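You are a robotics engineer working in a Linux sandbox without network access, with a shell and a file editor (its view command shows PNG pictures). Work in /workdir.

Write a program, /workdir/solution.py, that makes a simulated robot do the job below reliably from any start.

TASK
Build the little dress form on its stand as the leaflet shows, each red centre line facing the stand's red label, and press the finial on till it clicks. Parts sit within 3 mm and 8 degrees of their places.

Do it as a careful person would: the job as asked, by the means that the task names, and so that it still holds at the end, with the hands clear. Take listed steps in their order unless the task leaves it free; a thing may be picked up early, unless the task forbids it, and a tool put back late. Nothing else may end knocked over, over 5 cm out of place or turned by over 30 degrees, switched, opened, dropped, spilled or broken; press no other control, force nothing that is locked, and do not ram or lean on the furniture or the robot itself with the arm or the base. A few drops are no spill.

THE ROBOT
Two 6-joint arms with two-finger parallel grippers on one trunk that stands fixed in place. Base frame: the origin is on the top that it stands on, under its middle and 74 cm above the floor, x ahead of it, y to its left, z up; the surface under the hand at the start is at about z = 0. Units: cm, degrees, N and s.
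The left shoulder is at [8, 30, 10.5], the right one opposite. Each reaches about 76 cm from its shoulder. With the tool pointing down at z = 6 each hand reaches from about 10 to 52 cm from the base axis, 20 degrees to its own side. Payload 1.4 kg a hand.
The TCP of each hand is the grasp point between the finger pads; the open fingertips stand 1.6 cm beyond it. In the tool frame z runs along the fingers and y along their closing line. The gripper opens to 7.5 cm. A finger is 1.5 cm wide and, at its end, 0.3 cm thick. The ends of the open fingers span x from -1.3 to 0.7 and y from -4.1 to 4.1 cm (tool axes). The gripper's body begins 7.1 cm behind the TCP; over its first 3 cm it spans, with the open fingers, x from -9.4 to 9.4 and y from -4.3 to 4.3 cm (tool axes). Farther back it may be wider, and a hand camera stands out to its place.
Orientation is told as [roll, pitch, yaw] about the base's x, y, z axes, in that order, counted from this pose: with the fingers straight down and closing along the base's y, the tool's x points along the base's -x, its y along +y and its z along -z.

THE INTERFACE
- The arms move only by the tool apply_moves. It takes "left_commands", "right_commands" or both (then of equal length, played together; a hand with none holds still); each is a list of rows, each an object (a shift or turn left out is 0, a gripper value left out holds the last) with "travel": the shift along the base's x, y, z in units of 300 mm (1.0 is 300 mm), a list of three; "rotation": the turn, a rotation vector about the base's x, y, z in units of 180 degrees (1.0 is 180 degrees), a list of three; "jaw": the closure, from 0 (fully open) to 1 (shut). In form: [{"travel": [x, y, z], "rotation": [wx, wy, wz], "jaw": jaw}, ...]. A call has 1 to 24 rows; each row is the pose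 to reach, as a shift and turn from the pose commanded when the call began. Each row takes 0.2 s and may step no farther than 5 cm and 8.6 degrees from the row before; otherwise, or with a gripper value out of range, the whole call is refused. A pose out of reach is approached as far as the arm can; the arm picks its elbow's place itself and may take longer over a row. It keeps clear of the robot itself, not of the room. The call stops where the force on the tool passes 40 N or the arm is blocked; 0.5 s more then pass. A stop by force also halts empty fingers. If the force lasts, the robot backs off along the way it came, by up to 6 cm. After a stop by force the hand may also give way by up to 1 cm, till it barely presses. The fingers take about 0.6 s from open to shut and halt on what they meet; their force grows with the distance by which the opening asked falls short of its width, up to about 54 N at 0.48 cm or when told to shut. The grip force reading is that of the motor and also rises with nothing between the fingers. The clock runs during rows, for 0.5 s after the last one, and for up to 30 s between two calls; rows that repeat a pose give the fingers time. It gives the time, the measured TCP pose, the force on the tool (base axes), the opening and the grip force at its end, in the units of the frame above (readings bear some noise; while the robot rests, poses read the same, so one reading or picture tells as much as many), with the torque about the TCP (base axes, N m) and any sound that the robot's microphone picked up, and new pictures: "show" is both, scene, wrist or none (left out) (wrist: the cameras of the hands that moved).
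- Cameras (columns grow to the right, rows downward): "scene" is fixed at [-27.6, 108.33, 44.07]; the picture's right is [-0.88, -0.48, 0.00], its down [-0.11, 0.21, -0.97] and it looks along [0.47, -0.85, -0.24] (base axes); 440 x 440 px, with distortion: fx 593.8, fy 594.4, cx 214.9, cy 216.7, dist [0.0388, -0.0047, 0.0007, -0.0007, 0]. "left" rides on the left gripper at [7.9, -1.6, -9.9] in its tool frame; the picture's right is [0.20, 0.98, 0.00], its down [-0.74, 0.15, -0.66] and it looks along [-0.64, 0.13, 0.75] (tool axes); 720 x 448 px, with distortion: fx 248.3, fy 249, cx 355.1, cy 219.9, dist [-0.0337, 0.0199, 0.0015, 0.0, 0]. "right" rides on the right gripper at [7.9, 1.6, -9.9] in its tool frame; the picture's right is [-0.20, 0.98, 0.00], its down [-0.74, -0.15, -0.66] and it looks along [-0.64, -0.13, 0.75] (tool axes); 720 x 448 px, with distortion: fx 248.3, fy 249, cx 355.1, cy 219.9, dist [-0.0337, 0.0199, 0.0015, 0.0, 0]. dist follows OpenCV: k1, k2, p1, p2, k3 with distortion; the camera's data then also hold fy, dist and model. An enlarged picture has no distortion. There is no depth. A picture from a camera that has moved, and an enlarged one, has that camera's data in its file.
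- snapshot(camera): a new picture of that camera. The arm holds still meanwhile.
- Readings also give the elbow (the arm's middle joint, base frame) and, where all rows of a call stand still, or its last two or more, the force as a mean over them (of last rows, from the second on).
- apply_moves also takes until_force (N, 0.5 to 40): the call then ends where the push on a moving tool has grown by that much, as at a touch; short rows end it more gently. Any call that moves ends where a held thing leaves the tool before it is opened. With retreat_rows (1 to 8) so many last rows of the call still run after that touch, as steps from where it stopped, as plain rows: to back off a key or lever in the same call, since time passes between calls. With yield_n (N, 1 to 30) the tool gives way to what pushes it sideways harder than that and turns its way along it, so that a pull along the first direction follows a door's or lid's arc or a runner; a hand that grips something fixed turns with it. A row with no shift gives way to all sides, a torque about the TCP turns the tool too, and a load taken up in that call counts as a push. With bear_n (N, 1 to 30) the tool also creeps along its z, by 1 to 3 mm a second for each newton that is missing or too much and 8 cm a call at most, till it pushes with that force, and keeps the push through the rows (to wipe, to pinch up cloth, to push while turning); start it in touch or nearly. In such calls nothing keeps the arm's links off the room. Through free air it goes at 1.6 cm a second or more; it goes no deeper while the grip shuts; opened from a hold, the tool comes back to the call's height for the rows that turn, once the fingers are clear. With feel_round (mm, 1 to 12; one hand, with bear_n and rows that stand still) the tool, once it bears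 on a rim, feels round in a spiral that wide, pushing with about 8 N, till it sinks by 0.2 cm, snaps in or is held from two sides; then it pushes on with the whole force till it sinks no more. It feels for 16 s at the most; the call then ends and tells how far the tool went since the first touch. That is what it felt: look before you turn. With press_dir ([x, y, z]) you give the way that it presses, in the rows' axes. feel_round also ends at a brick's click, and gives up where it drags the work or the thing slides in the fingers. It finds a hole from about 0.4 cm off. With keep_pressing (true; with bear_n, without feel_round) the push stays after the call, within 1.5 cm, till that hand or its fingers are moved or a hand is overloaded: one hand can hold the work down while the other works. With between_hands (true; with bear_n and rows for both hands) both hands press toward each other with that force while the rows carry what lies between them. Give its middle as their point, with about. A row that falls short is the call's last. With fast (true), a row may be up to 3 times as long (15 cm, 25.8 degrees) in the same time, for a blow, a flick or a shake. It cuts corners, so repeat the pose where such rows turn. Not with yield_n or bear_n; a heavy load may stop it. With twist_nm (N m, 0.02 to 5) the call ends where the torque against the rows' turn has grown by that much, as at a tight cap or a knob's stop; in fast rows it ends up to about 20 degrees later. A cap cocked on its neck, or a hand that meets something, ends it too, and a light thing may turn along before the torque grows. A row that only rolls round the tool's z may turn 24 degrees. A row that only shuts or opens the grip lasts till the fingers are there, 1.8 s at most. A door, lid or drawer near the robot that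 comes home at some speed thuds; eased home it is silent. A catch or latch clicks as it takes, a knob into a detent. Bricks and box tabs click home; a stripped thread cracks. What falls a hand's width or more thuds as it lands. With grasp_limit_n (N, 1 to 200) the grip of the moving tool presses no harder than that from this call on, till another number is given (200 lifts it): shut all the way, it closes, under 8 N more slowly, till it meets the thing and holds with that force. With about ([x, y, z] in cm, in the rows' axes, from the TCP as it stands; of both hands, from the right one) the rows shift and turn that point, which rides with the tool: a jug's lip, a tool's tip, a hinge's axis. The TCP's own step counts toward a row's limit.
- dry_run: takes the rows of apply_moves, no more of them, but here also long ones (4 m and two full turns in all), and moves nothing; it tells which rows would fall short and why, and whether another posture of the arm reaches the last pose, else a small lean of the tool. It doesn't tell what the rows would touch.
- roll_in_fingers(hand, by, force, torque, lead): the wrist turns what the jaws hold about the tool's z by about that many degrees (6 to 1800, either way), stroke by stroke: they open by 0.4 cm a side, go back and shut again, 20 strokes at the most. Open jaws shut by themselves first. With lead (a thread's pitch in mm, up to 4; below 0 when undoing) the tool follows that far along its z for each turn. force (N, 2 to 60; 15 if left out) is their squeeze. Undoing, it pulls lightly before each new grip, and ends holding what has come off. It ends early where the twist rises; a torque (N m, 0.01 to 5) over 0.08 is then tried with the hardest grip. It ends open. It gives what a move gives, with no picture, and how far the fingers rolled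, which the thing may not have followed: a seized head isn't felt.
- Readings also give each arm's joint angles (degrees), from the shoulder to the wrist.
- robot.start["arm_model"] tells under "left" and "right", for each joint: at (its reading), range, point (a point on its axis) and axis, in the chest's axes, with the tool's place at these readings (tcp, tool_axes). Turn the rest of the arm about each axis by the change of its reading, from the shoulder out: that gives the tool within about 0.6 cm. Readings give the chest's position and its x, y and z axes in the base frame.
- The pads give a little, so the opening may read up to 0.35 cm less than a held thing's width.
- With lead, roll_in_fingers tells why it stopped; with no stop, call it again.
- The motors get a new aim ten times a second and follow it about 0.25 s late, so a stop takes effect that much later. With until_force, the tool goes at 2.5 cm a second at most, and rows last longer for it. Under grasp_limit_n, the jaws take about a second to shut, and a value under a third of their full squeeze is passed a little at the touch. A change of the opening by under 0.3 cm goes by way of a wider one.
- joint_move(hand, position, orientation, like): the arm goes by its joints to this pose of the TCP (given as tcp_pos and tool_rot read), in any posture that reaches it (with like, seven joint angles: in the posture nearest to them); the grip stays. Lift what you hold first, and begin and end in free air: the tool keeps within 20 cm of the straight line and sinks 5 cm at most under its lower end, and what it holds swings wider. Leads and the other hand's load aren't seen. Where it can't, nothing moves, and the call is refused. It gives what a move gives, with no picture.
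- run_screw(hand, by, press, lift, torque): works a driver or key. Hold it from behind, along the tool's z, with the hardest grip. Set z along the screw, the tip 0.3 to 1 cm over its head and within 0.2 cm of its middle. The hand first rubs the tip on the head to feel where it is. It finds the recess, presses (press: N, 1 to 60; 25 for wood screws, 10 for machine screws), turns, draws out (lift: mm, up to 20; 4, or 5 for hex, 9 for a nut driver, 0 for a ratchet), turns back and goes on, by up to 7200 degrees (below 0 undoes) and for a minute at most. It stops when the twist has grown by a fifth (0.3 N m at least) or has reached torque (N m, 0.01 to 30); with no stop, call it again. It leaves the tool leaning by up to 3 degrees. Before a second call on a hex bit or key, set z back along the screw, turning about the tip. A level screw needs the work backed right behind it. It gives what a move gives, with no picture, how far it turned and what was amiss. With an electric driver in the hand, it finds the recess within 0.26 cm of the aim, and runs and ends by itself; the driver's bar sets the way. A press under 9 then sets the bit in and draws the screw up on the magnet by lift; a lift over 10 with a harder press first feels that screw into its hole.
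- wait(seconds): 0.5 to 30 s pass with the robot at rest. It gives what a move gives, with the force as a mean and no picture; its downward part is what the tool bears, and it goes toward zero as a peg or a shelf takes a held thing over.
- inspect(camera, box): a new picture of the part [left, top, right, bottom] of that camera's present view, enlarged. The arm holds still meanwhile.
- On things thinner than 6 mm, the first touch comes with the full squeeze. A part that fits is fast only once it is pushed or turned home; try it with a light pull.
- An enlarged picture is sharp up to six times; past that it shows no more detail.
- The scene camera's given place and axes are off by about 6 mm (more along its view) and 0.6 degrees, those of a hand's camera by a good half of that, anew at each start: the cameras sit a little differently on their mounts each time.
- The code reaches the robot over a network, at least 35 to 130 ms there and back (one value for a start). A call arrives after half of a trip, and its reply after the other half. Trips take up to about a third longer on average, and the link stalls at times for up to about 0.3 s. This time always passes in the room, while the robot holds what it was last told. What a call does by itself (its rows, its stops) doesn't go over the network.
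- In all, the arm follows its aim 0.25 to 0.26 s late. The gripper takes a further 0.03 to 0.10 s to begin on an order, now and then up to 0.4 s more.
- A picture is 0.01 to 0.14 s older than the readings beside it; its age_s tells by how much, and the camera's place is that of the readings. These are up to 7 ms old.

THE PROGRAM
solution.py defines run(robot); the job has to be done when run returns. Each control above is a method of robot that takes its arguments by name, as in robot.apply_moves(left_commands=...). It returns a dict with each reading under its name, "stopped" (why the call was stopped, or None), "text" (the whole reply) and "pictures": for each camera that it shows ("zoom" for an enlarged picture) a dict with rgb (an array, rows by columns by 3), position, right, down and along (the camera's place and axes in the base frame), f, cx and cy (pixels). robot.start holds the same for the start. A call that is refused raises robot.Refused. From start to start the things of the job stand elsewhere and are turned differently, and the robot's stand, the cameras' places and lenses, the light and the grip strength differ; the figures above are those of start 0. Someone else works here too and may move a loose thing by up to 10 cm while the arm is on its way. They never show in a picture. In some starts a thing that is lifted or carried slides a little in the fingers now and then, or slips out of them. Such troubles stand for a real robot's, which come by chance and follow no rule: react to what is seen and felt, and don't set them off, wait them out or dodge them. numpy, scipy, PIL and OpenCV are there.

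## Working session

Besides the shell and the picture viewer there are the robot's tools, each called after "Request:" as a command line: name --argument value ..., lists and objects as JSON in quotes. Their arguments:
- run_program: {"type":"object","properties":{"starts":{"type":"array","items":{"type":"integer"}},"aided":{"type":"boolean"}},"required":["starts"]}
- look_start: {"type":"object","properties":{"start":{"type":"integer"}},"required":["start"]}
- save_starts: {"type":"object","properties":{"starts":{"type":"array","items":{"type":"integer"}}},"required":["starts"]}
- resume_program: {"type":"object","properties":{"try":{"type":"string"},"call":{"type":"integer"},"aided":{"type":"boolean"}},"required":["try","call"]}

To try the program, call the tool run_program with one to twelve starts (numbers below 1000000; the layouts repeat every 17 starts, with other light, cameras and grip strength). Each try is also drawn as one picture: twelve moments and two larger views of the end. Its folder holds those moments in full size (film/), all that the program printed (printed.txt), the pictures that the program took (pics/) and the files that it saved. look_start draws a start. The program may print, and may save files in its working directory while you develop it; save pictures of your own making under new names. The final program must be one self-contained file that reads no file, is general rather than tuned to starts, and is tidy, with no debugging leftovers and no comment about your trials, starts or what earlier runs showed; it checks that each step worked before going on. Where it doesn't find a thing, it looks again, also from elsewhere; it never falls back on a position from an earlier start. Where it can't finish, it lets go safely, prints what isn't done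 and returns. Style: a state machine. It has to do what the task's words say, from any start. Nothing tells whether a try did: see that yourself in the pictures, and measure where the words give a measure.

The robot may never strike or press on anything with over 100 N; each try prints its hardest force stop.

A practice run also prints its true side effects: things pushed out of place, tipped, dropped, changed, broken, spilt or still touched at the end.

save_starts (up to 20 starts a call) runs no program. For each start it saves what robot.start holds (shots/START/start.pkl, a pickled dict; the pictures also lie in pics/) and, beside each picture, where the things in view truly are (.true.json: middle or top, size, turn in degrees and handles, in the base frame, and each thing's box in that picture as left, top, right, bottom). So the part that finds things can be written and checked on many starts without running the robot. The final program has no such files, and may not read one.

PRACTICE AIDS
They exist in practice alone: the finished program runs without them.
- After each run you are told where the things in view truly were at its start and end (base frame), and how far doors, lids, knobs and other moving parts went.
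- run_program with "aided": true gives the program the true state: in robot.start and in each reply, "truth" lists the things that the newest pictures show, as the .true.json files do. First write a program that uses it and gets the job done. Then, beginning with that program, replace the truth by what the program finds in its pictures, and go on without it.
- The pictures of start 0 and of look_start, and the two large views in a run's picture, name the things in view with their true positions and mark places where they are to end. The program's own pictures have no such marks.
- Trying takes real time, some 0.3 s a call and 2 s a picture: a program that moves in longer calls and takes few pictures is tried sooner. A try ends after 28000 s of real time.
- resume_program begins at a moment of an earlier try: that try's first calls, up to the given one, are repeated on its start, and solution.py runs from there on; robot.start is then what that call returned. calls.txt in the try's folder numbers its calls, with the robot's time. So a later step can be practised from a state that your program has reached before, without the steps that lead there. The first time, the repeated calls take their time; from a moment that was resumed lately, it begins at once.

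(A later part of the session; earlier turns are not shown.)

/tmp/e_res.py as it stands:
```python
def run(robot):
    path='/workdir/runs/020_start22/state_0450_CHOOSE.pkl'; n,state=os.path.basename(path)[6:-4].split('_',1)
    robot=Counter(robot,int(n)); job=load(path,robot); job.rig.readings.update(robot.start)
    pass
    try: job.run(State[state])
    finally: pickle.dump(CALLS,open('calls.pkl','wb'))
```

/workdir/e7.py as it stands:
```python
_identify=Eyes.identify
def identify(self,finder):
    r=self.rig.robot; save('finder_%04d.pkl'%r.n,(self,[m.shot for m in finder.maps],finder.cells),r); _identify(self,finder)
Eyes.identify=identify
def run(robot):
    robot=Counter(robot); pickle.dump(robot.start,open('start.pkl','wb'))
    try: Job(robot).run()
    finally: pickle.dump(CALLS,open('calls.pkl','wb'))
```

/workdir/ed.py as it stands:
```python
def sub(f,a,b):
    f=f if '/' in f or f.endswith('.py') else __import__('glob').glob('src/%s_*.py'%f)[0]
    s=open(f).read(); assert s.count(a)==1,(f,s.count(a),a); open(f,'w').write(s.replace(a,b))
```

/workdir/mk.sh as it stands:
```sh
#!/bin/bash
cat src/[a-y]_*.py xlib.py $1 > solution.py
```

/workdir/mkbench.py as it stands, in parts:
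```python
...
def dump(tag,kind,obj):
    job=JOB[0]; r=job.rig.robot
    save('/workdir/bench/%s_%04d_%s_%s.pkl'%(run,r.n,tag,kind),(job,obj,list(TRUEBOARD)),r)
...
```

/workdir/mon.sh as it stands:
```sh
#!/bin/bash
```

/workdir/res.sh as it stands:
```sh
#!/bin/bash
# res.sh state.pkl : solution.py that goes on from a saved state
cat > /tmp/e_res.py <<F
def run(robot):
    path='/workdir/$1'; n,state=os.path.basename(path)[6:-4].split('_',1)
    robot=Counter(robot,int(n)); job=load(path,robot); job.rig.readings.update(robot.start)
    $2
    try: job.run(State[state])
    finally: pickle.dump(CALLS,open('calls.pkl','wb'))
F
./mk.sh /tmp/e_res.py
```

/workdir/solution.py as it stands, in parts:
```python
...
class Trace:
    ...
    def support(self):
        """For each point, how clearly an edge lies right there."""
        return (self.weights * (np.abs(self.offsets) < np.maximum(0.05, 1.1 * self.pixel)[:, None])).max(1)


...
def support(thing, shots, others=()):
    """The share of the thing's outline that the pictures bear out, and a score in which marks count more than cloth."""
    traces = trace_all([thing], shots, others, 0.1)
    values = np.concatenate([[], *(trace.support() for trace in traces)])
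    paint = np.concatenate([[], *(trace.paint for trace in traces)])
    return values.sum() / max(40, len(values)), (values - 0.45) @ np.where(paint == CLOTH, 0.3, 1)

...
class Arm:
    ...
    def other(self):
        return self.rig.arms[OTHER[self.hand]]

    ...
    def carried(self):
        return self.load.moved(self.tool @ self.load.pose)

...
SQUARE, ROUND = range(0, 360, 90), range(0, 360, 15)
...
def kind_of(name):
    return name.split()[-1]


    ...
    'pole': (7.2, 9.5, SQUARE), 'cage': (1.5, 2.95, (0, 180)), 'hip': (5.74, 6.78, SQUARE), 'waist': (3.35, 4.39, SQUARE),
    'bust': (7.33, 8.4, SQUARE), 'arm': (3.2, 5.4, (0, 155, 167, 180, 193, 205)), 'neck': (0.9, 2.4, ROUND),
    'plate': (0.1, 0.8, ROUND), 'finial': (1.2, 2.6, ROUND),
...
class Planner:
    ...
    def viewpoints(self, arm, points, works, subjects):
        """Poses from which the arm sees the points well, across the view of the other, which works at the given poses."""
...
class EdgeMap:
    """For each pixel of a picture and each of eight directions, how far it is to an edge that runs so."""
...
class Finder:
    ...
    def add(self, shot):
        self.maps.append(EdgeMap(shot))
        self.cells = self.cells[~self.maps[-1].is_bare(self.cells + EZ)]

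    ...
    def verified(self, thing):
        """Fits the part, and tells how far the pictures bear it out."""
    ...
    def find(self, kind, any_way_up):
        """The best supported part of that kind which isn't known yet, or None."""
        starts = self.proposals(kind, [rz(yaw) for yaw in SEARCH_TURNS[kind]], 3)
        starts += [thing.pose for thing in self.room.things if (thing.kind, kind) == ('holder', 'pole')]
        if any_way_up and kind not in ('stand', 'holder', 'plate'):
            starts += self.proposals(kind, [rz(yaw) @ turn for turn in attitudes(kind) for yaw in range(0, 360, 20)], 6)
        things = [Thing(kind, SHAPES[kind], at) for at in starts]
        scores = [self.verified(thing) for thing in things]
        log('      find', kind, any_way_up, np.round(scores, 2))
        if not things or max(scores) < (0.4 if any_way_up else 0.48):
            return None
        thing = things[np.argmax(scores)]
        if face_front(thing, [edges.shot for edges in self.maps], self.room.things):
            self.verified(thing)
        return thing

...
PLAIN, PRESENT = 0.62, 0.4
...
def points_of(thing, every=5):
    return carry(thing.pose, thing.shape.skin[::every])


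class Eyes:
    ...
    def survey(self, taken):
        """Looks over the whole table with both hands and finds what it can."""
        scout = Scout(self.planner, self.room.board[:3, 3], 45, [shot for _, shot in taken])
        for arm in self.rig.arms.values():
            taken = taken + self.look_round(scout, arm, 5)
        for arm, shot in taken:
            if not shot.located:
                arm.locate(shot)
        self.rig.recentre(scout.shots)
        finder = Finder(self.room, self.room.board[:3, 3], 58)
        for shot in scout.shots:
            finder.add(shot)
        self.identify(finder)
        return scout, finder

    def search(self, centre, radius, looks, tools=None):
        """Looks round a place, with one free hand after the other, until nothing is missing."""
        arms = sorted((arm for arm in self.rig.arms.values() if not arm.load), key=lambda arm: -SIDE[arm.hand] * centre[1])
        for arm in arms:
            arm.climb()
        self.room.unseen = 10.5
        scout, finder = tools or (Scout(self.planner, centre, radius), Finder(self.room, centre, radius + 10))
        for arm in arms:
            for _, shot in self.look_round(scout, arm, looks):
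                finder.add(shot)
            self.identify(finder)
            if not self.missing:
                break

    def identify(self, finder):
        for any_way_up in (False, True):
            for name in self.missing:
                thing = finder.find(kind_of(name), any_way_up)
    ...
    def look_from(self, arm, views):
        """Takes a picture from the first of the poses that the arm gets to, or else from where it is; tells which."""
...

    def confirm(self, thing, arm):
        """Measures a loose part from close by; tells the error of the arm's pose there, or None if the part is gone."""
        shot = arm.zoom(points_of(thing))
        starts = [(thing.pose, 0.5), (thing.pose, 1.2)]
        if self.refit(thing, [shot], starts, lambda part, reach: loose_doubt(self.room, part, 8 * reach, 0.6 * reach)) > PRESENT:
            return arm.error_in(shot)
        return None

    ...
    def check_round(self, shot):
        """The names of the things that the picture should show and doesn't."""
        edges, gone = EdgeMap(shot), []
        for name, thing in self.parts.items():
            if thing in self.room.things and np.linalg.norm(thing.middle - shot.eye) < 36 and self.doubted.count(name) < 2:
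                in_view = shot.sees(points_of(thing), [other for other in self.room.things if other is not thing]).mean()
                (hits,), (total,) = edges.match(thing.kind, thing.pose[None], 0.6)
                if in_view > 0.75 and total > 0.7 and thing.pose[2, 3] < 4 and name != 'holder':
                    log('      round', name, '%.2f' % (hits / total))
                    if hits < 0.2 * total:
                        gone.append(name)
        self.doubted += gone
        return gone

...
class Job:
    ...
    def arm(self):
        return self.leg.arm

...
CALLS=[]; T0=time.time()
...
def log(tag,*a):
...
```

View /workdir/runs/026_start58/film.png

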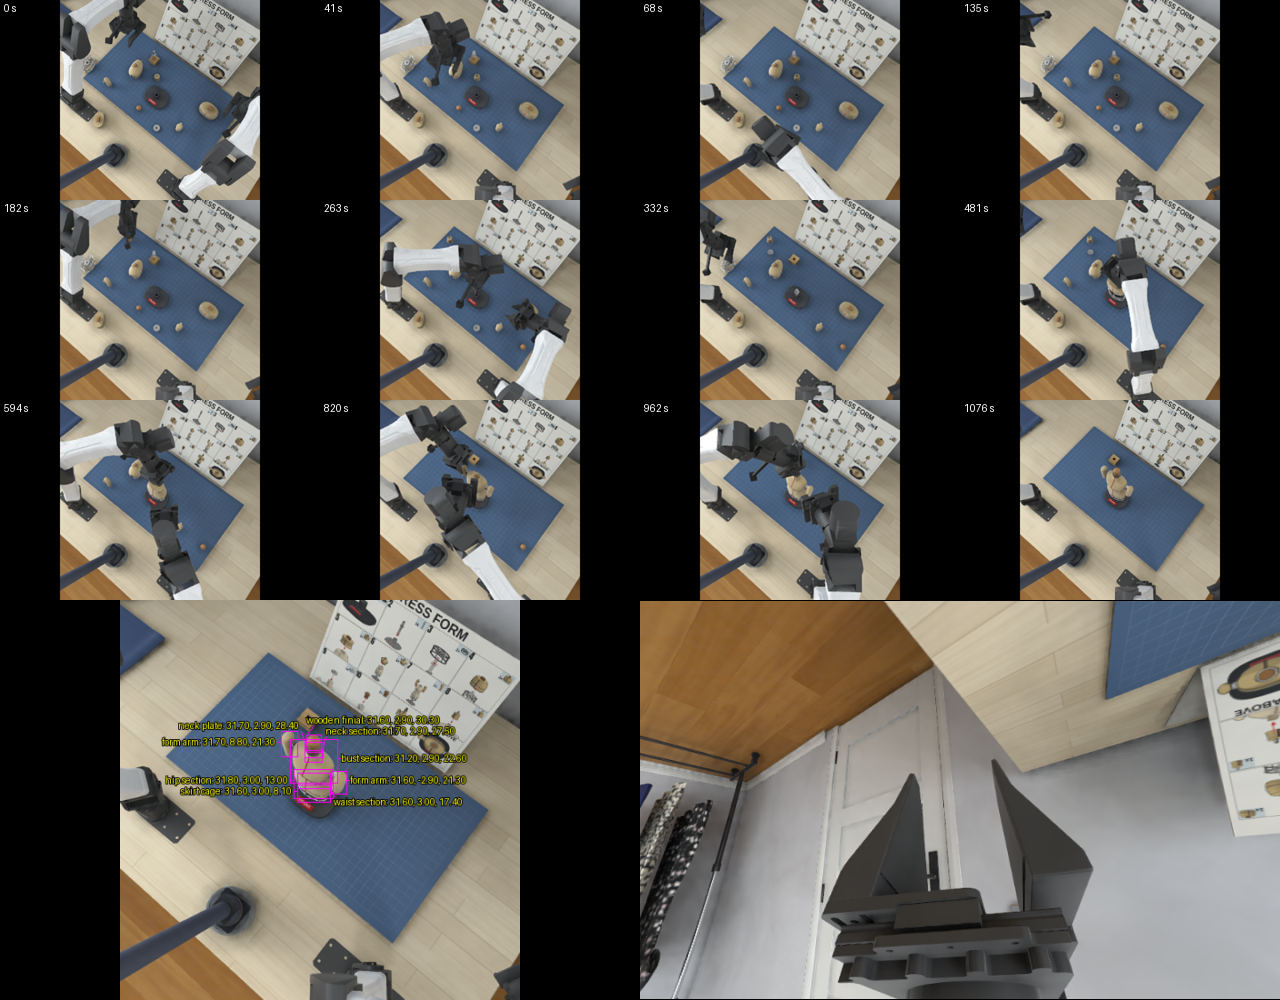

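```bash
cd /workdir && show(){ awk -v a=$2 -v b=$3 '/^== /{for(i=1;i<=NF;i++) if($i=="call") n=$(i+1)} n>=a&&n<=b' $1/printed.txt | cut -c1-190; }; echo 42; show runs/026_start42 160 182; show runs/026_start42 310 331; echo 58; show runs/026_start58 215 300; echo 67; show runs/026_start67 165 205
```

```text
42
== CHECK cage call 163 clock 266.8 real 523 cpu 80
      refit 0.70 #165 cage [31.16  2.89  6.65] yaw -90.3 lean 0.4 TRUE d[-0.01  0.02  0.05] yaw 90 tilt 0 (own yaw -90)
   check cage [0.03 0.06 0.76] cage [31.16  2.89  6.65] yaw -90.3 lean 0.4 TRUE d[-0.01  0.02  0.05] yaw 90 tilt 0 (own yaw -90)
== CHOOSE cage call 165 clock 266.8 real 526 cpu 81
   plan hip 4 right grip yaw 90 tilt 35 w 2.4 FINAL [31.17  2.87  9.57] yaw -89.5 lean 0.4
== FETCH hip call 165 clock 266.8 real 526 cpu 81
      round first arm 0.94
      round finial 0.99
      round hip 0.07
== SEARCH hip call 170 clock 280.2 real 542 cpu 82
      find hip False [0.37 0.16 0.37]
      find hip True [0.37 0.16 0.37 0.2  0.16 0.17 0.16 0.12 0.18]
      find hip False [0.42 0.42 0.19]
      find hip True [0.42 0.42 0.19 0.19 0.12 0.12 0.13 0.13 0.12]
   found hip hip [ 45.67 -41.4   -0.03] yaw -71.2 lean 0.7 TRUE d[ 0.   -0.01 -0.03] yaw -70 tilt 0 (own yaw -71)
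== CHECK waist call 311 clock 474.1 real 873 cpu 103
      refit 0.77 #313 waist [31.22  2.89 15.15] yaw -90.3 lean 0.1 TRUE d[ 0.03  0.11 -0.06] yaw -90 tilt 0 (own yaw -90)
   check waist [ 0.02 -0.02  0.66] waist [31.22  2.89 15.15] yaw -90.3 lean 0.1 TRUE d[ 0.03  0.11 -0.06] yaw -90 tilt 0 (own yaw -90)
== CHOOSE waist call 313 clock 474.1 real 876 cpu 104
   plan bust 4 right grip yaw 180 tilt 50 w 0.9 FINAL [31.22  2.88 18.37] yaw -90.3 lean 0.1
== FETCH bust call 313 clock 474.1 real 876 cpu 104
      round second arm 0.76
      refit 0.74 #319 bust [27.46 20.64  0.6 ] yaw -138.8 lean 0.3 TRUE d[-0.02 -0.04  0.02] yaw -137 tilt 0 (own yaw -139)
   at [-0.03 -0.06 -0.14] [2.  2.5 0. ]
   gap 2.86 0.8600000000000001
TROUBLE Trouble('the fingers missed the bust')
== RECOVER bust call 330 clock 498.4 real 911 cpu 105
== CHOOSE bust call 331 clock 499.5 real 912 cpu 105
   plan bust 4 left grip yaw 90 tilt 55 w 1.3 FINAL [31.22  2.88 18.37] yaw -90.3 lean 0.1
== FETCH bust call 331 clock 499.5 real 912 cpu 105
      round neck 0.84
      refit 0.87 #338 bust [27.59 20.65  0.55] yaw -137.6 lean 0.1 TRUE d[ 0.1  -0.03 -0.04] yaw -137 tilt 0 (own yaw -137)
   at [0.01 0.08 0.01] [0.7 0.3 0.5]
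   gap 1.3 1.34
58
== RELEASE cage call 216 clock 387.0 real 674 cpu 84
   eased [ 0.07 -0.08  0.05] [0.  0.7 0.6]
== CHECK cage call 220 clock 393.7 real 683 cpu 84
      refit 0.72 #222 cage [31.67  2.61  6.65] yaw -89.2 lean 0.3 TRUE d[0.1  0.04 0.05] yaw 90 tilt 0 (own yaw -90)
   check cage [0.03 0.04 0.59] cage [31.67  2.61  6.65] yaw -89.2 lean 0.3 TRUE d[0.1  0.04 0.05] yaw 90 tilt 0 (own yaw -90)
== CHOOSE cage call 222 clock 393.7 real 687 cpu 84
   plan hip 4 right grip yaw 180 tilt 30 w 1.2 FINAL [31.64  2.64  9.59] yaw -88.7 lean 0.4
== FETCH hip call 222 clock 393.7 real 687 cpu 85
      round hip 0.99
      round first arm 0.93
      refit 0.84 #228 hip [ 41.12 -19.91   0.56] yaw -92.6 lean 0.3 TRUE d[-0.02  0.05 -0.03] yaw -93 tilt 0 (own yaw -93)
   at [ 0.07 -0.02  0.1 ] [ 0.6 -0.3  4.5]
   gap 1.1 1.1500000000000001
TROUBLE Trouble('the part has left the fingers')
== RECOVER hip call 235 clock 414.9 real 718 cpu 85
   [236] extra {'stopped in row 3 (right hand)': 'the held thing left the tool; the commanded pose is now the measured one'}
   [236] stopped: stopped in row 3 (right hand): the held thing left the tool; the commanded pose is now the measured one
== SEARCH hip call 236 clock 416.1 real 719 cpu 85
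      find hip False [0.58 0.35 0.16]
   found hip hip [ 40.61 -20.01   0.6 ] yaw -92.3 lean 0.8 TRUE d[ 0.03  0.05 -0.  ] yaw -93 tilt 0 (own yaw -93)
== CHOOSE hip call 247 clock 432.3 real 742 cpu 87
   plan hip 4 right grip yaw 180 tilt 30 w 1.2 FINAL [31.64  2.64  9.59] yaw -88.7 lean 0.4
== FETCH hip call 247 clock 432.3 real 743 cpu 88
      round first arm 0.93
      round hip 0.96
      refit 0.84 #252 hip [ 40.56 -19.96   0.56] yaw -92.4 lean 0.3 TRUE d[ 0.01  0.1  -0.04] yaw -93 tilt 0 (own yaw -93)
   at [0.11 0.03 0.1 ] [ 1.1 -1.   1.5]
   gap 1.1 1.1500000000000001
== PRESENT hip call 262 clock 452.9 real 769 cpu 88
      round bust 0.00
== SEARCH hip call 265 clock 458.0 real 778 cpu 88
      find bust False [0.66 0.51 0.5 ]
   found bust bust [35.42 18.21  0.57] yaw -165.0 lean 0.5 TRUE d[ 0.03 -0.04 -0.02] yaw -165 tilt 0 (own yaw -165)
== CHOOSE hip call 275 clock 476.5 real 808 cpu 91
   plan hip 4 right grip yaw 180 tilt 30 w 1.1 FINAL [31.64  2.64  9.59] yaw -88.7 lean 0.4
== PRESENT hip call 275 clock 476.5 real 808 cpu 91
      round bust 0.04
== SEARCH hip call 279 clock 483.0 real 819 cpu 91
      find bust False [0.65 0.41 0.19]
   found bust bust [35.41 18.27  0.57] yaw -164.6 lean 0.1 TRUE d[ 0.02 -0.02 -0.02] yaw -165 tilt 0 (own yaw -165)
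== CHOOSE hip call 289 clock 499.6 real 847 cpu 93
   plan hip 4 right grip yaw 180 tilt 30 w 1.1 FINAL [31.64  2.64  9.59] yaw -88.7 lean 0.4
== PRESENT hip call 289 clock 499.6 real 848 cpu 93
      refit 0.81 #299 hip [31.73  2.51 13.35] yaw -88.4 lean 0.7 TRUE d[ 0.09  0.07 -0.05] yaw -89 tilt 1 (own yaw -89)
   sight [0.17 3.77 1.32] base 0.60 [ 0.6  0.9 -0.2]
   slid 0.16 1.2
== LINE_UP hip call 299 clock 514.6 real 877 cpu 95
   settle [ 0.02 -0.04  2.43] [ 0.2  0.5 -0.2]
      refit 0.82 #305 hip [31.56  2.66 11.99] yaw -89.4 lean 0.4 TRUE d[ 0.05 -0.03 -0.01] yaw -90 tilt 0 (own yaw -90)
   sight [0.06 2.41 0.3 ] base 0.63 [ 0.5  1.  -0.7]
   slid 0.01 0.1
67
== PRESENT hip call 171 clock 260.1 real 452 cpu 39
      round second arm 0.00
== SEARCH hip call 174 clock 264.4 real 461 cpu 39
      find arm False [0.71 0.46 0.55]
   found second arm arm [37.18 21.35  0.64] yaw -70.6 lean 0.4 TRUE d[0.01 0.01 0.04] yaw -71 tilt 0 (own yaw -70)
== CHOOSE hip call 184 clock 280.4 real 495 cpu 43
   plan hip 4 right grip yaw 180 tilt 30 w 1.1 FINAL [31.41  8.23  9.59] yaw -89.9 lean 0.9
== PRESENT hip call 184 clock 280.4 real 495 cpu 43
      round second arm 0.00
== SEARCH hip call 188 clock 286.2 real 505 cpu 43
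      find arm False [0.71 0.52 0.55]
   found second arm arm [37.19 21.35  0.64] yaw -73.5 lean 0.4 TRUE d[0.03 0.02 0.04] yaw -71 tilt 0 (own yaw -73)
== CHOOSE hip call 198 clock 302.2 real 535 cpu 47
   plan hip 4 right grip yaw 180 tilt 30 w 1.1 FINAL [31.41  8.23  9.59] yaw -89.9 lean 0.9
== PRESENT hip call 198 clock 302.2 real 535 cpu 47
      refit 0.81 #208 hip [31.49  8.23 13.23] yaw -89.6 lean 0.9 TRUE d[-0.01  0.02 -0.06] yaw -90 tilt 1 (own yaw -89)
   sight [0.2  3.66 0.88] base 0.66 [-0.4 -0.4 -1.4]
   slid 0.13 0.9
```

```bash
cd /workdir && ls -la /tmp | head -20; ps aux | head -20; free -m; nproc; cat mon.sh | head -3
```

```text
total 488
drwxrwxrwt  5 root  root    4096 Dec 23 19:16 .
drwxr-xr-x 22 root  root    4096 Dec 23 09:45 ..
-rw-r--r--  1 agent agent 448393 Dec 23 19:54 .kept.list
-rw-r--r--  1 agent agent   3071 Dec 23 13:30 a.txt
-rw-r--r--  1 agent agent   3219 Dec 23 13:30 b.txt
drwx------  3 agent agent   4096 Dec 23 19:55 bash_jobs.1000
drwx--x--x  2 root  root    4096 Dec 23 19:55 bash_tool_f94cd147-9116-4669-9f6d-45496548c2fe
-rw-r--r--  1 agent agent    264 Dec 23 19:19 c.txt
-rw-r--r--  1 agent agent    313 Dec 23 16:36 e_res.py
-rw-r--r--  1 agent agent   7673 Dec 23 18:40 ed1.py
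drwxr-xr-x  2 agent agent   4096 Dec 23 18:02 rp
-rw-r--r--  1 agent agent    264 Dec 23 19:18 w.txt
USER       PID %CPU %MEM    VSZ   RSS TTY      STAT START   TIME COMMAND
root         1  0.3  0.3  67196 14320 ?        S<Ll 09:45   2:09 /process_api --firecracker-init --addr 0.0.0.0:2024 --max-ws-buffer-size 32768 --block-local-connections --log-vsock-port 5002 --control-vsock-port 5001 --listen-vsock-port 2024 --tcp-readiness-only --auth-required
root         2  0.0  0.0      0     0 ?        S    09:45   0:00 [kthreadd]
root         3  0.0  0.0      0     0 ?        S    09:45   0:00 [pool_workqueue_release]
root         4  0.0  0.0      0     0 ?        I<   09:45   0:00 [kworker/R-rcu_gp]
root         5  0.0  0.0      0     0 ?        I<   09:45   0:00 [kworker/R-sync_wq]
root         6  0.0  0.0      0     0 ?        I<   09:45   0:00 [kworker/R-kvfree_rcu_reclaim]
root         7  0.0  0.0      0     0 ?        I<   09:45   0:00 [kworker/R-slub_flushwq]
root         8  0.0  0.0      0     0 ?        I<   09:45   0:00 [kworker/R-netns]
root        10  0.0  0.0      0     0 ?        I<   09:45   0:00 [kworker/0:0H-kblockd]
root        13  0.0  0.0      0     0 ?        I<   09:45   0:00 [kworker/R-mm_percpu_wq]
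root        14  0.0  0.0      0     0 ?        S    09:45   0:00 [ksoftirqd/0]
root        15  0.0  0.0      0     0 ?        I    09:45   0:07 [rcu_preempt]
root        16  0.0  0.0      0     0 ?        S    09:45   0:00 [rcu_exp_par_gp_kthread_worker/0]
root        17  0.0  0.0      0     0 ?        S    09:45   0:00 [rcu_exp_gp_kthread_worker]
root        18  0.0  0.0      0     0 ?        S    09:45   0:00 [migration/0]
root        19  0.0  0.0      0     0 ?        I<   09:45   0:00 [kworker/R-vmap_drain]
root        20  0.0  0.0      0     0 ?        I<   09:45   0:00 [kworker/R-vmap_drain_helpers]
root        21  0.0  0.0      0     0 ?        S    09:45   0:00 [cpuhp/0]
root        22  0.0  0.0      0     0 ?        S    09:45   0:00 [cpuhp/1]
               total        used        free      shared  buff/cache   available
Mem:            3984         370        3259          13         592        3614
Swap:              0           0           0
2
#!/bin/bash
```

```bash
cd /workdir && show(){ awk -v a=$2 -v b=$3 '/^== /{for(i=1;i<=NF;i++) if($i=="call") n=$(i+1)} n>=a&&n<=b' $1/printed.txt | cut -c1-190; }; show runs/026_start42 170 200 | head -40;  echo; show runs/026_start66 470 500; for r in runs/026_*; do echo $r; awk '/^== /{s=$2} s=="SURVEY"' $r/printed.txt | grep -E "find" | awk '{printf "%s:%s%s%s ", $2,$3=="True"?"*":"",$4,$5}'; echo; done
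```

```text
== SEARCH hip call 170 clock 280.2 real 542 cpu 82
      find hip False [0.37 0.16 0.37]
      find hip True [0.37 0.16 0.37 0.2  0.16 0.17 0.16 0.12 0.18]
      find hip False [0.42 0.42 0.19]
      find hip True [0.42 0.42 0.19 0.19 0.12 0.12 0.13 0.13 0.12]
   found hip hip [ 45.67 -41.4   -0.03] yaw -71.2 lean 0.7 TRUE d[ 0.   -0.01 -0.03] yaw -70 tilt 0 (own yaw -71)
== CHOOSE hip call 192 clock 317.8 real 601 cpu 93
   plan hip 4 right grip yaw 90 tilt 35 w 2.4 FINAL [31.17  2.87  9.57] yaw -89.5 lean 0.4
== FETCH hip call 192 clock 317.8 real 601 cpu 93
      round first arm 0.91
      round hip 0.93
      refit 0.70 #199 hip [ 45.73 -41.39  -0.05] yaw -70.4 lean 0.2 TRUE d[ 0.06  0.03 -0.05] yaw -70 tilt 0 (own yaw -70)
   at [0.03 0.06 0.1 ] [-1.9  0.8  0.3]
   gap 2.31 2.36

== SEAT second arm call 471 clock 642.7 real 1159 cpu 82
   push 0.39 [ 0.09 -0.02  0.28] [-0.4 -0.5  0.5]
   push 0.05 [-0.1  -0.12  0.07] [ 2.6 -1.   2.8]
   push -0.15 [ 0.18 -0.1   0.03] [ 1.5 -0.2  2.2]
      refit 0.77 #477 arm [31.93  3.9  17.88] yaw 89.9 lean 1.0 TRUE d[ 0.01  0.07 -0.02] yaw 90 tilt 1 (own yaw 90)
   sight [0.03 0.06 1.62] base 0.78 [ 1.3 -0.9  2.3]
== RELEASE second arm call 477 clock 649.0 real 1176 cpu 83
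   eased [ 0.18 -0.09  0.05] [-0.1 -0.1  0.5]
== CHECK second arm call 481 clock 655.4 real 1186 cpu 83
      refit 0.74 #483 arm [31.77  3.85 17.7 ] yaw 88.8 lean 3.7 TRUE d[ 0.01 -0.    0.01] yaw 89 tilt 5 (own yaw 89)
   check second arm [0.1  0.07 3.96] arm [31.77  3.85 17.7 ] yaw 88.8 lean 3.7 TRUE d[ 0.01 -0.    0.01] yaw 89 tilt 5 (own yaw 89)
== CHOOSE second arm call 483 clock 655.4 real 1190 cpu 85
   plan neck 4 right grip yaw 105 tilt 10 w 2.6 stage [ 41.7  -22.04   0.6 ] yaw -120.0 lean 0.0
== FETCH neck call 483 clock 655.4 real 1192 cpu 86
TROUBLE Trouble('there is no way for the right arm')
== RECOVER neck call 485 clock 664.7 real 1235 cpu 115
== CHOOSE neck call 486 clock 694.0 real 1258 cpu 115
   plan neck 99 right grip yaw 30 tilt 10 w 2.7 stage [ 46.7  -22.03   0.6 ] yaw -120.0 lean 0.0
== FETCH neck call 486 clock 694.0 real 1260 cpu 116
      round stand 0.91
      round neck 0.94
      round plate 0.82
      refit 0.83 #491 neck [ 36.74 -21.19   0.59] yaw 14.6 lean 0.4 TRUE d[0.03 0.05 0.03] yaw 15 tilt 0 (own yaw 15)
   at [-0.02  0.   -0.02] [0.3 0.2 0.1]
   gap 2.66 2.666456211359412
== SET_DOWN neck call 495 clock 708.4 real 1280 cpu 117
      refit 0.94 #500 neck [ 46.75 -22.28   6.11] yaw -119.4 lean 0.5 TRUE d[ 0.03  0.06 -0.05] yaw -119 tilt 1 (own yaw -119)
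   slid 0.23 0.9
   down [ 0.04  0.05 -0.06] [-0.5 -0.5  2.9]
      refit 0.84 #507 neck [ 46.72 -22.03   0.58] yaw -119.1 lean 0.1 TRUE d[0.02 0.   0.01] yaw -120 tilt 0 (own yaw -119)
runs/026_start42
stand:[0.540.17 holder:[0.640.64 hip:[0.470.19 bust:[0.570.52 waist:[0.210.44 cage:[0.530.18 pole:[0.580.58 arm:[0.530.44 arm:[0.440.46 neck:[0.670.68 finial:[0.780.11 plate:[0.810.25 hip:*[0.470.22 waist:*[0.440.4 arm:*[0.440.46 
runs/026_start53
stand:[0.590.26 holder:[0.670.67 hip:[0.50.42 bust:[0.490.39 waist:[0.570.16 cage:[0.580.24 pole:[0.470.48 arm:[0.710.69 arm:[0.440.29 neck:[0.720.71 finial:[0.840.01 plate:[0.760.38 pole:*[0.470.48 arm:*[0.480.32 
runs/026_start55
stand:[0.620.35 holder:[0.710.71 hip:[0.630.22 bust:[0.540.38 waist:[0.610.1 cage:[0.640.31 pole:[0.530.54 arm:[0.650.71 arm:[0.650.57 neck:[0.560.51 finial:[0.870.06 plate:[0.760.44 
runs/026_start58
stand:[0.580.31 holder:[0.630.63 hip:[0.640.24 bust:[0.680.5 waist:[0.530.11 cage:[0.330.19 pole:[0.620.62 arm:[0.820.62 arm:[0.620.37 neck:[0.770.73 finial:[0.840.05 plate:[0.780.26 cage:*[0.370.21 cage:[0.430.21 cage:*[0.430.21 
runs/026_start66
stand:[0.520.34 holder:[0.570.57 hip:[0.650.33 bust:[0.590.5 waist:[0.580.14 cage:[0.650.21 pole:[0.580.58 arm:[0.760.6 arm:[0.650.44 neck:[0.760.77 finial:[0.730.05 plate:[0.770.33 
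runs/026_start67
stand:[0.560.16 holder:[0.630.63 hip:[0.570.23 bust:[0.560.37 waist:[0.670.55 cage:[0.550.56 pole:[0.510.51 arm:[0.480.52 arm:[0.630.52 neck:[0.780.73 finial:[0.80.09 plate:[0.750.29 
```

```bash
cd /workdir && rm -f mon.sh && cat runs/02[2-6]_*/printed.txt | awk '/^== /{s=$2} /refit/{k=s" "$4; v=$2; if(!(k in mn)||v<mn[k]) mn[k]=v; n[k]++; sum[k]+=v; if(v<0.55) low[k]=low[k]" "v} END{for(k in n) printf "%-18s n=%3d min %.2f mean %.2f %s\n",k,n[k],mn[k],sum[k]/n[k],low[k]}' | sort | cut -c1-150
```

```text
AUDIT arm          n= 22 min 0.56 mean 0.78 
CHECK arm          n= 22 min 0.61 mean 0.74 
CHECK bust         n= 11 min 0.68 mean 0.75 
CHECK cage         n= 12 min 0.70 mean 0.73 
CHECK finial       n= 11 min 0.79 mean 0.86 
CHECK hip          n= 12 min 0.69 mean 0.79 
CHECK neck         n= 11 min 0.54 mean 0.62  0.54
CHECK plate        n= 11 min 0.67 mean 0.73 
CHECK pole         n= 12 min 0.74 mean 0.79 
CHECK waist        n= 11 min 0.65 mean 0.73 
ENTER arm          n= 26 min 0.65 mean 0.76 
ENTER bust         n= 11 min 0.75 mean 0.80 
ENTER cage         n= 12 min 0.64 mean 0.69 
ENTER finial       n= 11 min 0.70 mean 0.88 
ENTER hip          n= 12 min 0.74 mean 0.80 
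ENTER neck         n= 12 min 0.70 mean 0.84 
ENTER plate        n= 11 min 0.56 mean 0.68 
ENTER pole         n= 22 min 0.67 mean 0.73 
ENTER waist        n= 11 min 0.75 mean 0.82 
FETCH arm          n= 45 min 0.52 mean 0.77  0.52
FETCH bust         n= 15 min 0.70 mean 0.79 
FETCH cage         n= 15 min 0.57 mean 0.74 
FETCH finial       n= 17 min 0.87 mean 0.94 
FETCH hip          n= 15 min 0.68 mean 0.77 
FETCH neck         n= 20 min 0.76 mean 0.86 
FETCH plate        n= 15 min 0.77 mean 0.88 
FETCH pole         n= 12 min 0.75 mean 0.81 
FETCH waist        n= 12 min 0.67 mean 0.83 
LINE_UP arm        n= 24 min 0.64 mean 0.78 
LINE_UP bust       n= 11 min 0.75 mean 0.79 
LINE_UP cage       n= 12 min 0.64 mean 0.69 
LINE_UP finial     n= 11 min 0.74 mean 0.91 
LINE_UP hip        n= 12 min 0.74 mean 0.80 
LINE_UP neck       n= 12 min 0.74 mean 0.83 
LINE_UP plate      n= 11 min 0.56 mean 0.67 
LINE_UP pole       n= 17 min 0.66 mean 0.72 
LINE_UP waist      n= 11 min 0.75 mean 0.80 
PRESENT arm        n= 28 min 0.57 mean 0.76 
PRESENT bust       n= 11 min 0.73 mean 0.78 
PRESENT cage       n= 12 min 0.60 mean 0.67 
PRESENT finial     n= 11 min 0.78 mean 0.90 
PRESENT hip        n= 12 min 0.74 mean 0.81 
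PRESENT neck       n= 14 min 0.70 mean 0.84 
PRESENT plate      n= 11 min 0.63 mean 0.70 
PRESENT pole       n= 12 min 0.64 mean 0.73 
PRESENT waist      n= 11 min 0.76 mean 0.83 
SEAT arm           n= 22 min 0.70 mean 0.77 
SEAT bust          n= 11 min 0.71 mean 0.75 
SEAT cage          n= 12 min 0.67 mean 0.73 
SEAT hip           n= 14 min 0.70 mean 0.78 
SEAT neck          n= 14 min 0.62 mean 0.73 
SEAT plate         n= 11 min 0.64 mean 0.73 
SEAT pole          n= 12 min 0.71 mean 0.75 
SEAT waist         n= 11 min 0.66 mean 0.71 
SET_DOWN arm       n= 36 min 0.54 mean 0.80  0.54 0.54
SET_DOWN bust      n=  6 min 0.58 mean 0.74 
SET_DOWN cage      n=  2 min 0.69 mean 0.72 
SET_DOWN finial    n=  8 min 0.88 mean 0.94 
SET_DOWN hip       n=  4 min 0.82 mean 0.84 
SET_DOWN neck      n= 14 min 0.73 mean 0.88 
SET_DOWN plate     n=  8 min 0.86 mean 0.88 
SET_DOWN waist     n=  2 min 0.92 mean 0.93 
```

```bash
cd /workdir && PYTHONPATH=. python3 - <<'E'
from ed import sub
sub('h',"'bust': (7.33, 8.4, SQUARE)","'bust': (7.38, 8.4, SQUARE)")
sub('j','''        """The best supported part of that kind which isn't known yet, or None."""''','''        """The best supported part of that kind which isn't known yet, and its support."""''')
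sub('j','''        if not things or max(scores) < (0.4 if any_way_up else 0.48):
            return None
''','''        if not things:
            return None, 0.0
''')
sub('j','''            self.verified(thing)
        return thing
''','''            self.verified(thing)
        return thing, max(scores)
''')
sub('k','''                finder.add(shot)
            self.identify(finder)
            if not self.missing:
                break

    def identify(self, finder):
        for any_way_up in (False, True):
            for name in self.missing:
                thing = finder.find(kind_of(name), any_way_up)
                if thing:
                    self.parts[name] = thing
                    self.room.things.append(thing)
                    log('   found', name, thing)
        if not self.missing:
            self.room.unseen = 0.0
''','''                finder.add(shot)
            self.identify(finder, arm)
            if not self.missing:
                break

    def identify(self, finder, arm=None):
        """Finds missing things in the finder's pictures; the arm, if one is given, takes a closer look at doubtful finds."""
        for any_way_up, enough in ((False, 0.48), (True, 0.42)):
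            for name in self.missing:
                thing, share = finder.find(kind_of(name), any_way_up)
                if share > enough or arm and any_way_up and share > 0.24 and self.holds_up(thing, arm):
                    self.parts[name] = thing
                    self.room.things.append(thing)
                    log('   found', name, thing)
        if not self.missing:
            self.room.unseen = 0.0

    def holds_up(self, thing, arm):
        self.look_from(arm, self.planner.viewpoints(arm, points_of(thing), [arm.other.tool], []))
        return self.confirm(thing, arm, 0.5) is not None
''')
sub('k','''    def confirm(self, thing, arm):''','''    def confirm(self, thing, arm, enough=PRESENT):''')
sub('k','''8 * reach, 0.6 * reach)) > PRESENT:''','''8 * reach, 0.6 * reach)) > enough:''')
sub('k','''        edges, gone = EdgeMap(shot), []
''','''        edges, gone = EdgeMap(shot), []
        screens = self.room.things + [arm.carried() for arm in self.rig.arms.values() if arm.load]
''')
sub('k','''[other for other in self.room.things if other is not thing]).mean()''','''[other for other in screens if other is not thing]).mean()''')
sub('e7.py','''def identify(self,finder):''','''def identify(self,finder,arm=None):''')
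sub('e7.py','''_identify(self,finder)''','''_identify(self,finder,arm)''')
E
./res.sh runs/026_start42/state_0170_SEARCH.pkl "Job.fetch=lambda self:State.END"; tail -8 solution.py
```

```text
            cv2.imwrite('fit_%04d_%s.jpg'%(n,kind),np.hstack([overlay(z,trial,others) for z in shots[:3]]),[cv2.IMWRITE_JPEG_QUALITY,80])
    else: print(tag,*map(fmt,a))
def run(robot):
    path='/workdir/runs/026_start42/state_0170_SEARCH.pkl'; n,state=os.path.basename(path)[6:-4].split('_',1)
    robot=Counter(robot,int(n)); job=load(path,robot); job.rig.readings.update(robot.start)
    Job.fetch=lambda self:State.END
    try: job.run(State[state])
    finally: pickle.dump(CALLS,open('calls.pkl','wb'))
```

Request:
resume_program --try "026_start42" --call 170 --aided true

```text
start 42: the program ran to its end; ended at 305 s after 15 calls; force stops 0; side effects: none; picture: runs/027_start42/film.png
truly, at the start (base frame, cm): square form pole middle [45.6, 16.0, 5.4], turned -90.0 degrees; skirt cage middle [13.9, -2.1, 1.8], turned 121.0 degrees; hip section middle [47.3, -31.9, 3.9], turned -67.0 degrees; waist section middle [1.9, 16.7, 2.2], turned 14.0 degrees; bust section middle [27.6, 21.1, 4.8], turned -137.0 degrees; neck section middle [40.9, 8.1, 2.5], turned -23.0 degrees; form arm middle [51.8, -17.9, 4.2], turned -68.0 degrees; form arm middle [35.0, 36.2, 4.2], turned 37.0 degrees; wooden finial middle [51.4, -9.9, 2.1], turned 96.0 degrees; blue project board middle [35.6, 3.0, 1.4], turned -90.0 degrees; small form stand middle [31.6, 3.0, 2.6], turned -90.0 degrees; dress form leaflet middle [65.4, 3.0, 13.3], turned -90.0 degrees
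truly, at the end (base frame, cm): square form pole middle [31.6, 3.0, 6.8], turned -89.0 degrees; skirt cage middle [31.6, 3.0, 8.1], turned 90.0 degrees; hip section middle [46.4, -41.2, 3.4], turned -70.0 degrees; waist section middle [1.9, 16.7, 2.2], turned 14.0 degrees; bust section middle [27.6, 21.1, 4.8], turned -137.0 degrees; neck section middle [46.6, 33.0, 2.5], turned -37.0 degrees; form arm middle [51.8, -17.9, 4.2], turned -68.0 degrees; form arm middle [35.0, 36.2, 4.2], turned 37.0 degrees; wooden finial middle [51.4, -9.9, 2.1], turned 96.0 degrees
== SEARCH hip call 170 clock 280.2 real 324 cpu 1
      find hip False [0.38 0.17 0.38]
      find hip True [0.38 0.17 0.38 0.21 0.19 0.13 0.16 0.16 0.12]
      refit 0.77 #185 hip [ 45.68 -41.43  -0.03] yaw -70.3 lean 0.2 TRUE d[ 0.02 -0.01 -0.03] yaw -70 tilt 0 (own yaw -70)
   found hip hip [ 45.68 -41.43  -0.03] yaw -70.3 lean 0.2 TRUE d[ 0.02 -0.01 -0.03] yaw -70 tilt 0 (own yaw -70)
== CHOOSE hip call 185 clock 305.2 real 356 cpu 7
   plan hip 4 right grip yaw 90 tilt 35 w 2.4 FINAL [31.17  2.87  9.57] yaw -89.5 lean 0.4
== FETCH hip call 185 clock 305.2 real 356 cpu 7
Not done: hip, waist, bust, first arm, second arm, neck, plate, finial not in place (None).
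```

```bash
cd /workdir && ./res.sh runs/025_start42/state_0215_SEARCH.pkl "_c=Job.choose; Job.choose=lambda self:State.END if 'waist' in self.built else _c(self)"
```

```text
(no output)
```

Request:
resume_program --try "025_start42" --call 215 --aided true

```text
start 42: the program ran to its end; ended at 443 s after 80 calls; force stops 0; side effects: none; picture: runs/028_start42/film.png
truly, at the start (base frame, cm): square form pole middle [45.6, 16.0, 5.4], turned -90.0 degrees; skirt cage middle [13.9, -2.1, 1.8], turned 121.0 degrees; hip section middle [47.3, -31.9, 3.9], turned -67.0 degrees; waist section middle [1.9, 16.7, 2.2], turned 14.0 degrees; bust section middle [27.6, 21.1, 4.8], turned -137.0 degrees; neck section middle [40.9, 8.1, 2.5], turned -23.0 degrees; form arm middle [51.8, -17.9, 4.2], turned -68.0 degrees; form arm middle [35.0, 36.2, 4.2], turned 37.0 degrees; wooden finial middle [51.4, -9.9, 2.1], turned 96.0 degrees; blue project board middle [35.6, 3.0, 1.4], turned -90.0 degrees; small form stand middle [31.6, 3.0, 2.6], turned -90.0 degrees; dress form leaflet middle [65.4, 3.0, 13.3], turned -90.0 degrees
truly, at the end (base frame, cm): square form pole middle [31.6, 3.0, 6.8], turned -89.0 degrees; skirt cage middle [31.6, 3.0, 8.1], turned 92.0 degrees; hip section middle [31.8, 3.0, 13.0], turned -89.0 degrees; waist section middle [31.6, 3.1, 17.4], turned -89.0 degrees; bust section middle [27.6, 21.1, 4.8], turned -137.0 degrees; neck section middle [46.6, 33.0, 2.5], turned -38.0 degrees; form arm middle [51.8, -17.9, 4.2], turned -68.0 degrees; form arm middle [35.0, 36.2, 4.2], turned 37.0 degrees; neck plate middle [27.4, -15.7, 1.0], turned 103.0 degrees; wooden finial middle [51.4, -9.9, 2.1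], turned 96.0 degrees; small form stand middle [31.6, 3.0, 2.6], turned -90.0 degrees; blue project board middle [35.6, 3.0, 1.4], turned -90.0 degrees; dress form leaflet middle [65.4, 3.0, 13.3], turned -90.0 degrees
2 cpu 4
      round neck 0.76
      round second arm 0.88
      refit 0.96 #241 waist [26.07 32.93  4.35] yaw 40.2 lean 0.8 TRUE d[ 0.1  -0.02  0.04] yaw 40 tilt 1 (own yaw 40)
   slid 0.11 0.5
   down [ 0.08 -0.02  0.01] [0.1 0.5 3.4]
      refit 0.95 #248 waist [26.42 32.98  0.6 ] yaw 40.1 lean 0.1 TRUE d[ 0.02  0.01 -0.  ] yaw 40 tilt 0 (own yaw 40)
== CHOOSE waist call 248 clock 387.3 real 461 cpu 6
   plan waist 99 left grip yaw 0 tilt 30 w 1.1 FINAL [31.39  2.89 15.2 ] yaw -89.0 lean 0.1
== FETCH waist call 248 clock 387.3 real 462 cpu 6
      round neck 0.84
      round waist 0.96
      refit 0.90 #253 waist [26.4  33.01  0.57] yaw 39.7 lean 0.2 TRUE d[ 0.01  0.03 -0.03] yaw 40 tilt 0 (own yaw 40)
   at [-0.    0.    0.05] [-0.4  0.3  0.8]
   gap 1.08 1.15
== PRESENT waist call 262 clock 405.2 real 488 cpu 7
      refit 0.88 #272 waist [31.65  3.27 18.47] yaw -89.0 lean 0.3 TRUE d[ 0.02  0.02 -0.04] yaw -89 tilt 0 (own yaw -89)
   sight [0.44 3.28 0.35] base 0.80 [ 0.7  0.3 -0.3]
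   slid 0.09 0.9
== LINE_UP waist call 272 clock 422.9 real 524 cpu 9
   settle [0.01 0.   1.54] [0.  0.  0.3]
      refit 0.84 #278 waist [31.3   2.92 16.69] yaw -89.5 lean 0.3 TRUE d[ 0.09  0.07 -0.02] yaw -89 tilt 0 (own yaw -89)
   sight [0.13 1.51 0.4 ] base 0.85 [ 0.1 -0.4 -0.5]
   slid 0.08 0.2
== ENTER waist call 279 clock 429.1 real 535 cpu 9
   push 0.78 [-0.02 -0.04  0.86] [ 0.5 -0.8 -0.4]
      refit 0.85 #283 waist [31.37  2.93 16.03] yaw -89.3 lean 0.4 TRUE d[ 0.04  0.1  -0.07] yaw -89 tilt 0 (own yaw -89)
   sight [0.03 0.86 0.57] base 0.87 [ 1.2 -0.4  1.4]
== SEAT waist call 283 clock 432.0 real 544 cpu 10
   push 0.39 [ 0.06 -0.    0.31] [ 0.1 -0.4  0.6]
   push 0.05 [-0.04  0.06  0.04] [ 0.2 -0.5  0.1]
   push -0.15 [-0.01  0.01 -0.01] [-0.4 -1.6  0.1]
      refit 0.73 #289 waist [31.38  3.02 15.16] yaw -89.1 lean 0.2 TRUE d[ 0.06 -0.02 -0.05] yaw -89 tilt 0 (own yaw -89)
   sight [ 0.03 -0.02  0.19] base 0.72 [0.9 0.1 0.5]
== RELEASE waist call 289 clock 437.4 real 558 cpu 11
   eased [-0.04 -0.01 -0.02] [ 0.  -0.6  0.8]
== CHECK waist call 293 clock 443.0 real 566 cpu 11
      refit 0.78 #295 waist [31.4   3.07 15.14] yaw -88.9 lean 0.0 TRUE d[ 0.08  0.02 -0.06] yaw -89 tilt 0 (own yaw -89)
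   check waist [ 0.07 -0.03  0.41] waist [31.4   3.07 15.14] yaw -88.9 lean 0.0 TRUE d[ 0.08  0.02 -0.06] yaw -89 tilt 0 (own yaw -89)
== CHOOSE waist call 295 clock 443.0 real 569 cpu 11
Not done: bust, first arm, second arm, neck, plate, finial not in place (None).
```

```bash
cd /workdir && head -14 runs/028_start42/printed.txt | cut -c1-170; ./mk.sh e7.py; python3 -c "
for n in range(200,240): print(n,n%17,end='; ')"
```

```text
== SEARCH waist call 215 clock 336.7 real 385 cpu 1
      find waist False [0.61 0.48 0.31]
   found waist waist [-4.35 19.33 -0.03] yaw 5.1 lean 0.4 TRUE d[ 0.06  0.03 -0.04] yaw 5 tilt 0 (own yaw 5)
== CHOOSE waist call 226 clock 356.4 real 411 cpu 3
   plan waist 99 left grip yaw -90 tilt 10 w 2.4 stage [26.32 32.95  0.6 ] yaw 40.0 lean 0.0
== FETCH waist call 226 clock 356.4 real 412 cpu 4
      round waist 0.94
      refit 0.82 #231 waist [-4.28 19.26 -0.02] yaw 5.0 lean 0.2 TRUE d[ 0.12 -0.04 -0.02] yaw 5 tilt 0 (own yaw 5)
   at [-0.03 -0.04  0.02] [1.2 0.4 2.4]
   gap 2.31 2.36
== SET_DOWN waist call 237 clock 372.6 real 432 cpu 4
      round neck 0.76
      round second arm 0.88
      refit 0.96 #241 waist [26.07 32.93  4.35] yaw 40.2 lean 0.8 TRUE d[ 0.1  -0.02  0.04] yaw 40 tilt 1 (own yaw 40)
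200 13; 201 14; 202 15; 203 16; 204 0; 205 1; 206 2; 207 3; 208 4; 209 5; 210 6; 211 7; 212 8; 213 9; 214 10; 215 11; 216 12; 217 13; 218 14; 219 15; 220 16; 221 0; 222 1; 223 2; 224 3; 225 4; 226 5; 227 6; 228 7; 229 8; 230 9; 231 10; 232 11; 233 12; 234 13; 235 14; 236 15; 237 16; 238 0; 239 1; 
```

```bash
cd /workdir && PYTHONPATH=. python3 - <<'E'
from ed import sub
sub('e7.py',"finally: pickle.dump(CALLS,open('calls.pkl','wb'))","finally:\n        pickle.dump(CALLS,open('calls.pkl','wb')); import resource; print('rss',resource.getrusage(resource.RUSAGE_SELF).ru_maxrss//1024,'.'*3000)")
E
./mk.sh e7.py; tail -7 solution.py
```

```text
    r=self.rig.robot; save('finder_%04d.pkl'%r.n,(self,[m.shot for m in finder.maps],finder.cells),r); _identify(self,finder,arm)
Eyes.identify=identify
def run(robot):
    robot=Counter(robot); pickle.dump(robot.start,open('start.pkl','wb'))
    try: Job(robot).run()
    finally:
        pickle.dump(CALLS,open('calls.pkl','wb')); import resource; print('rss',resource.getrusage(resource.RUSAGE_SELF).ru_maxrss//1024,'.'*3000)
```

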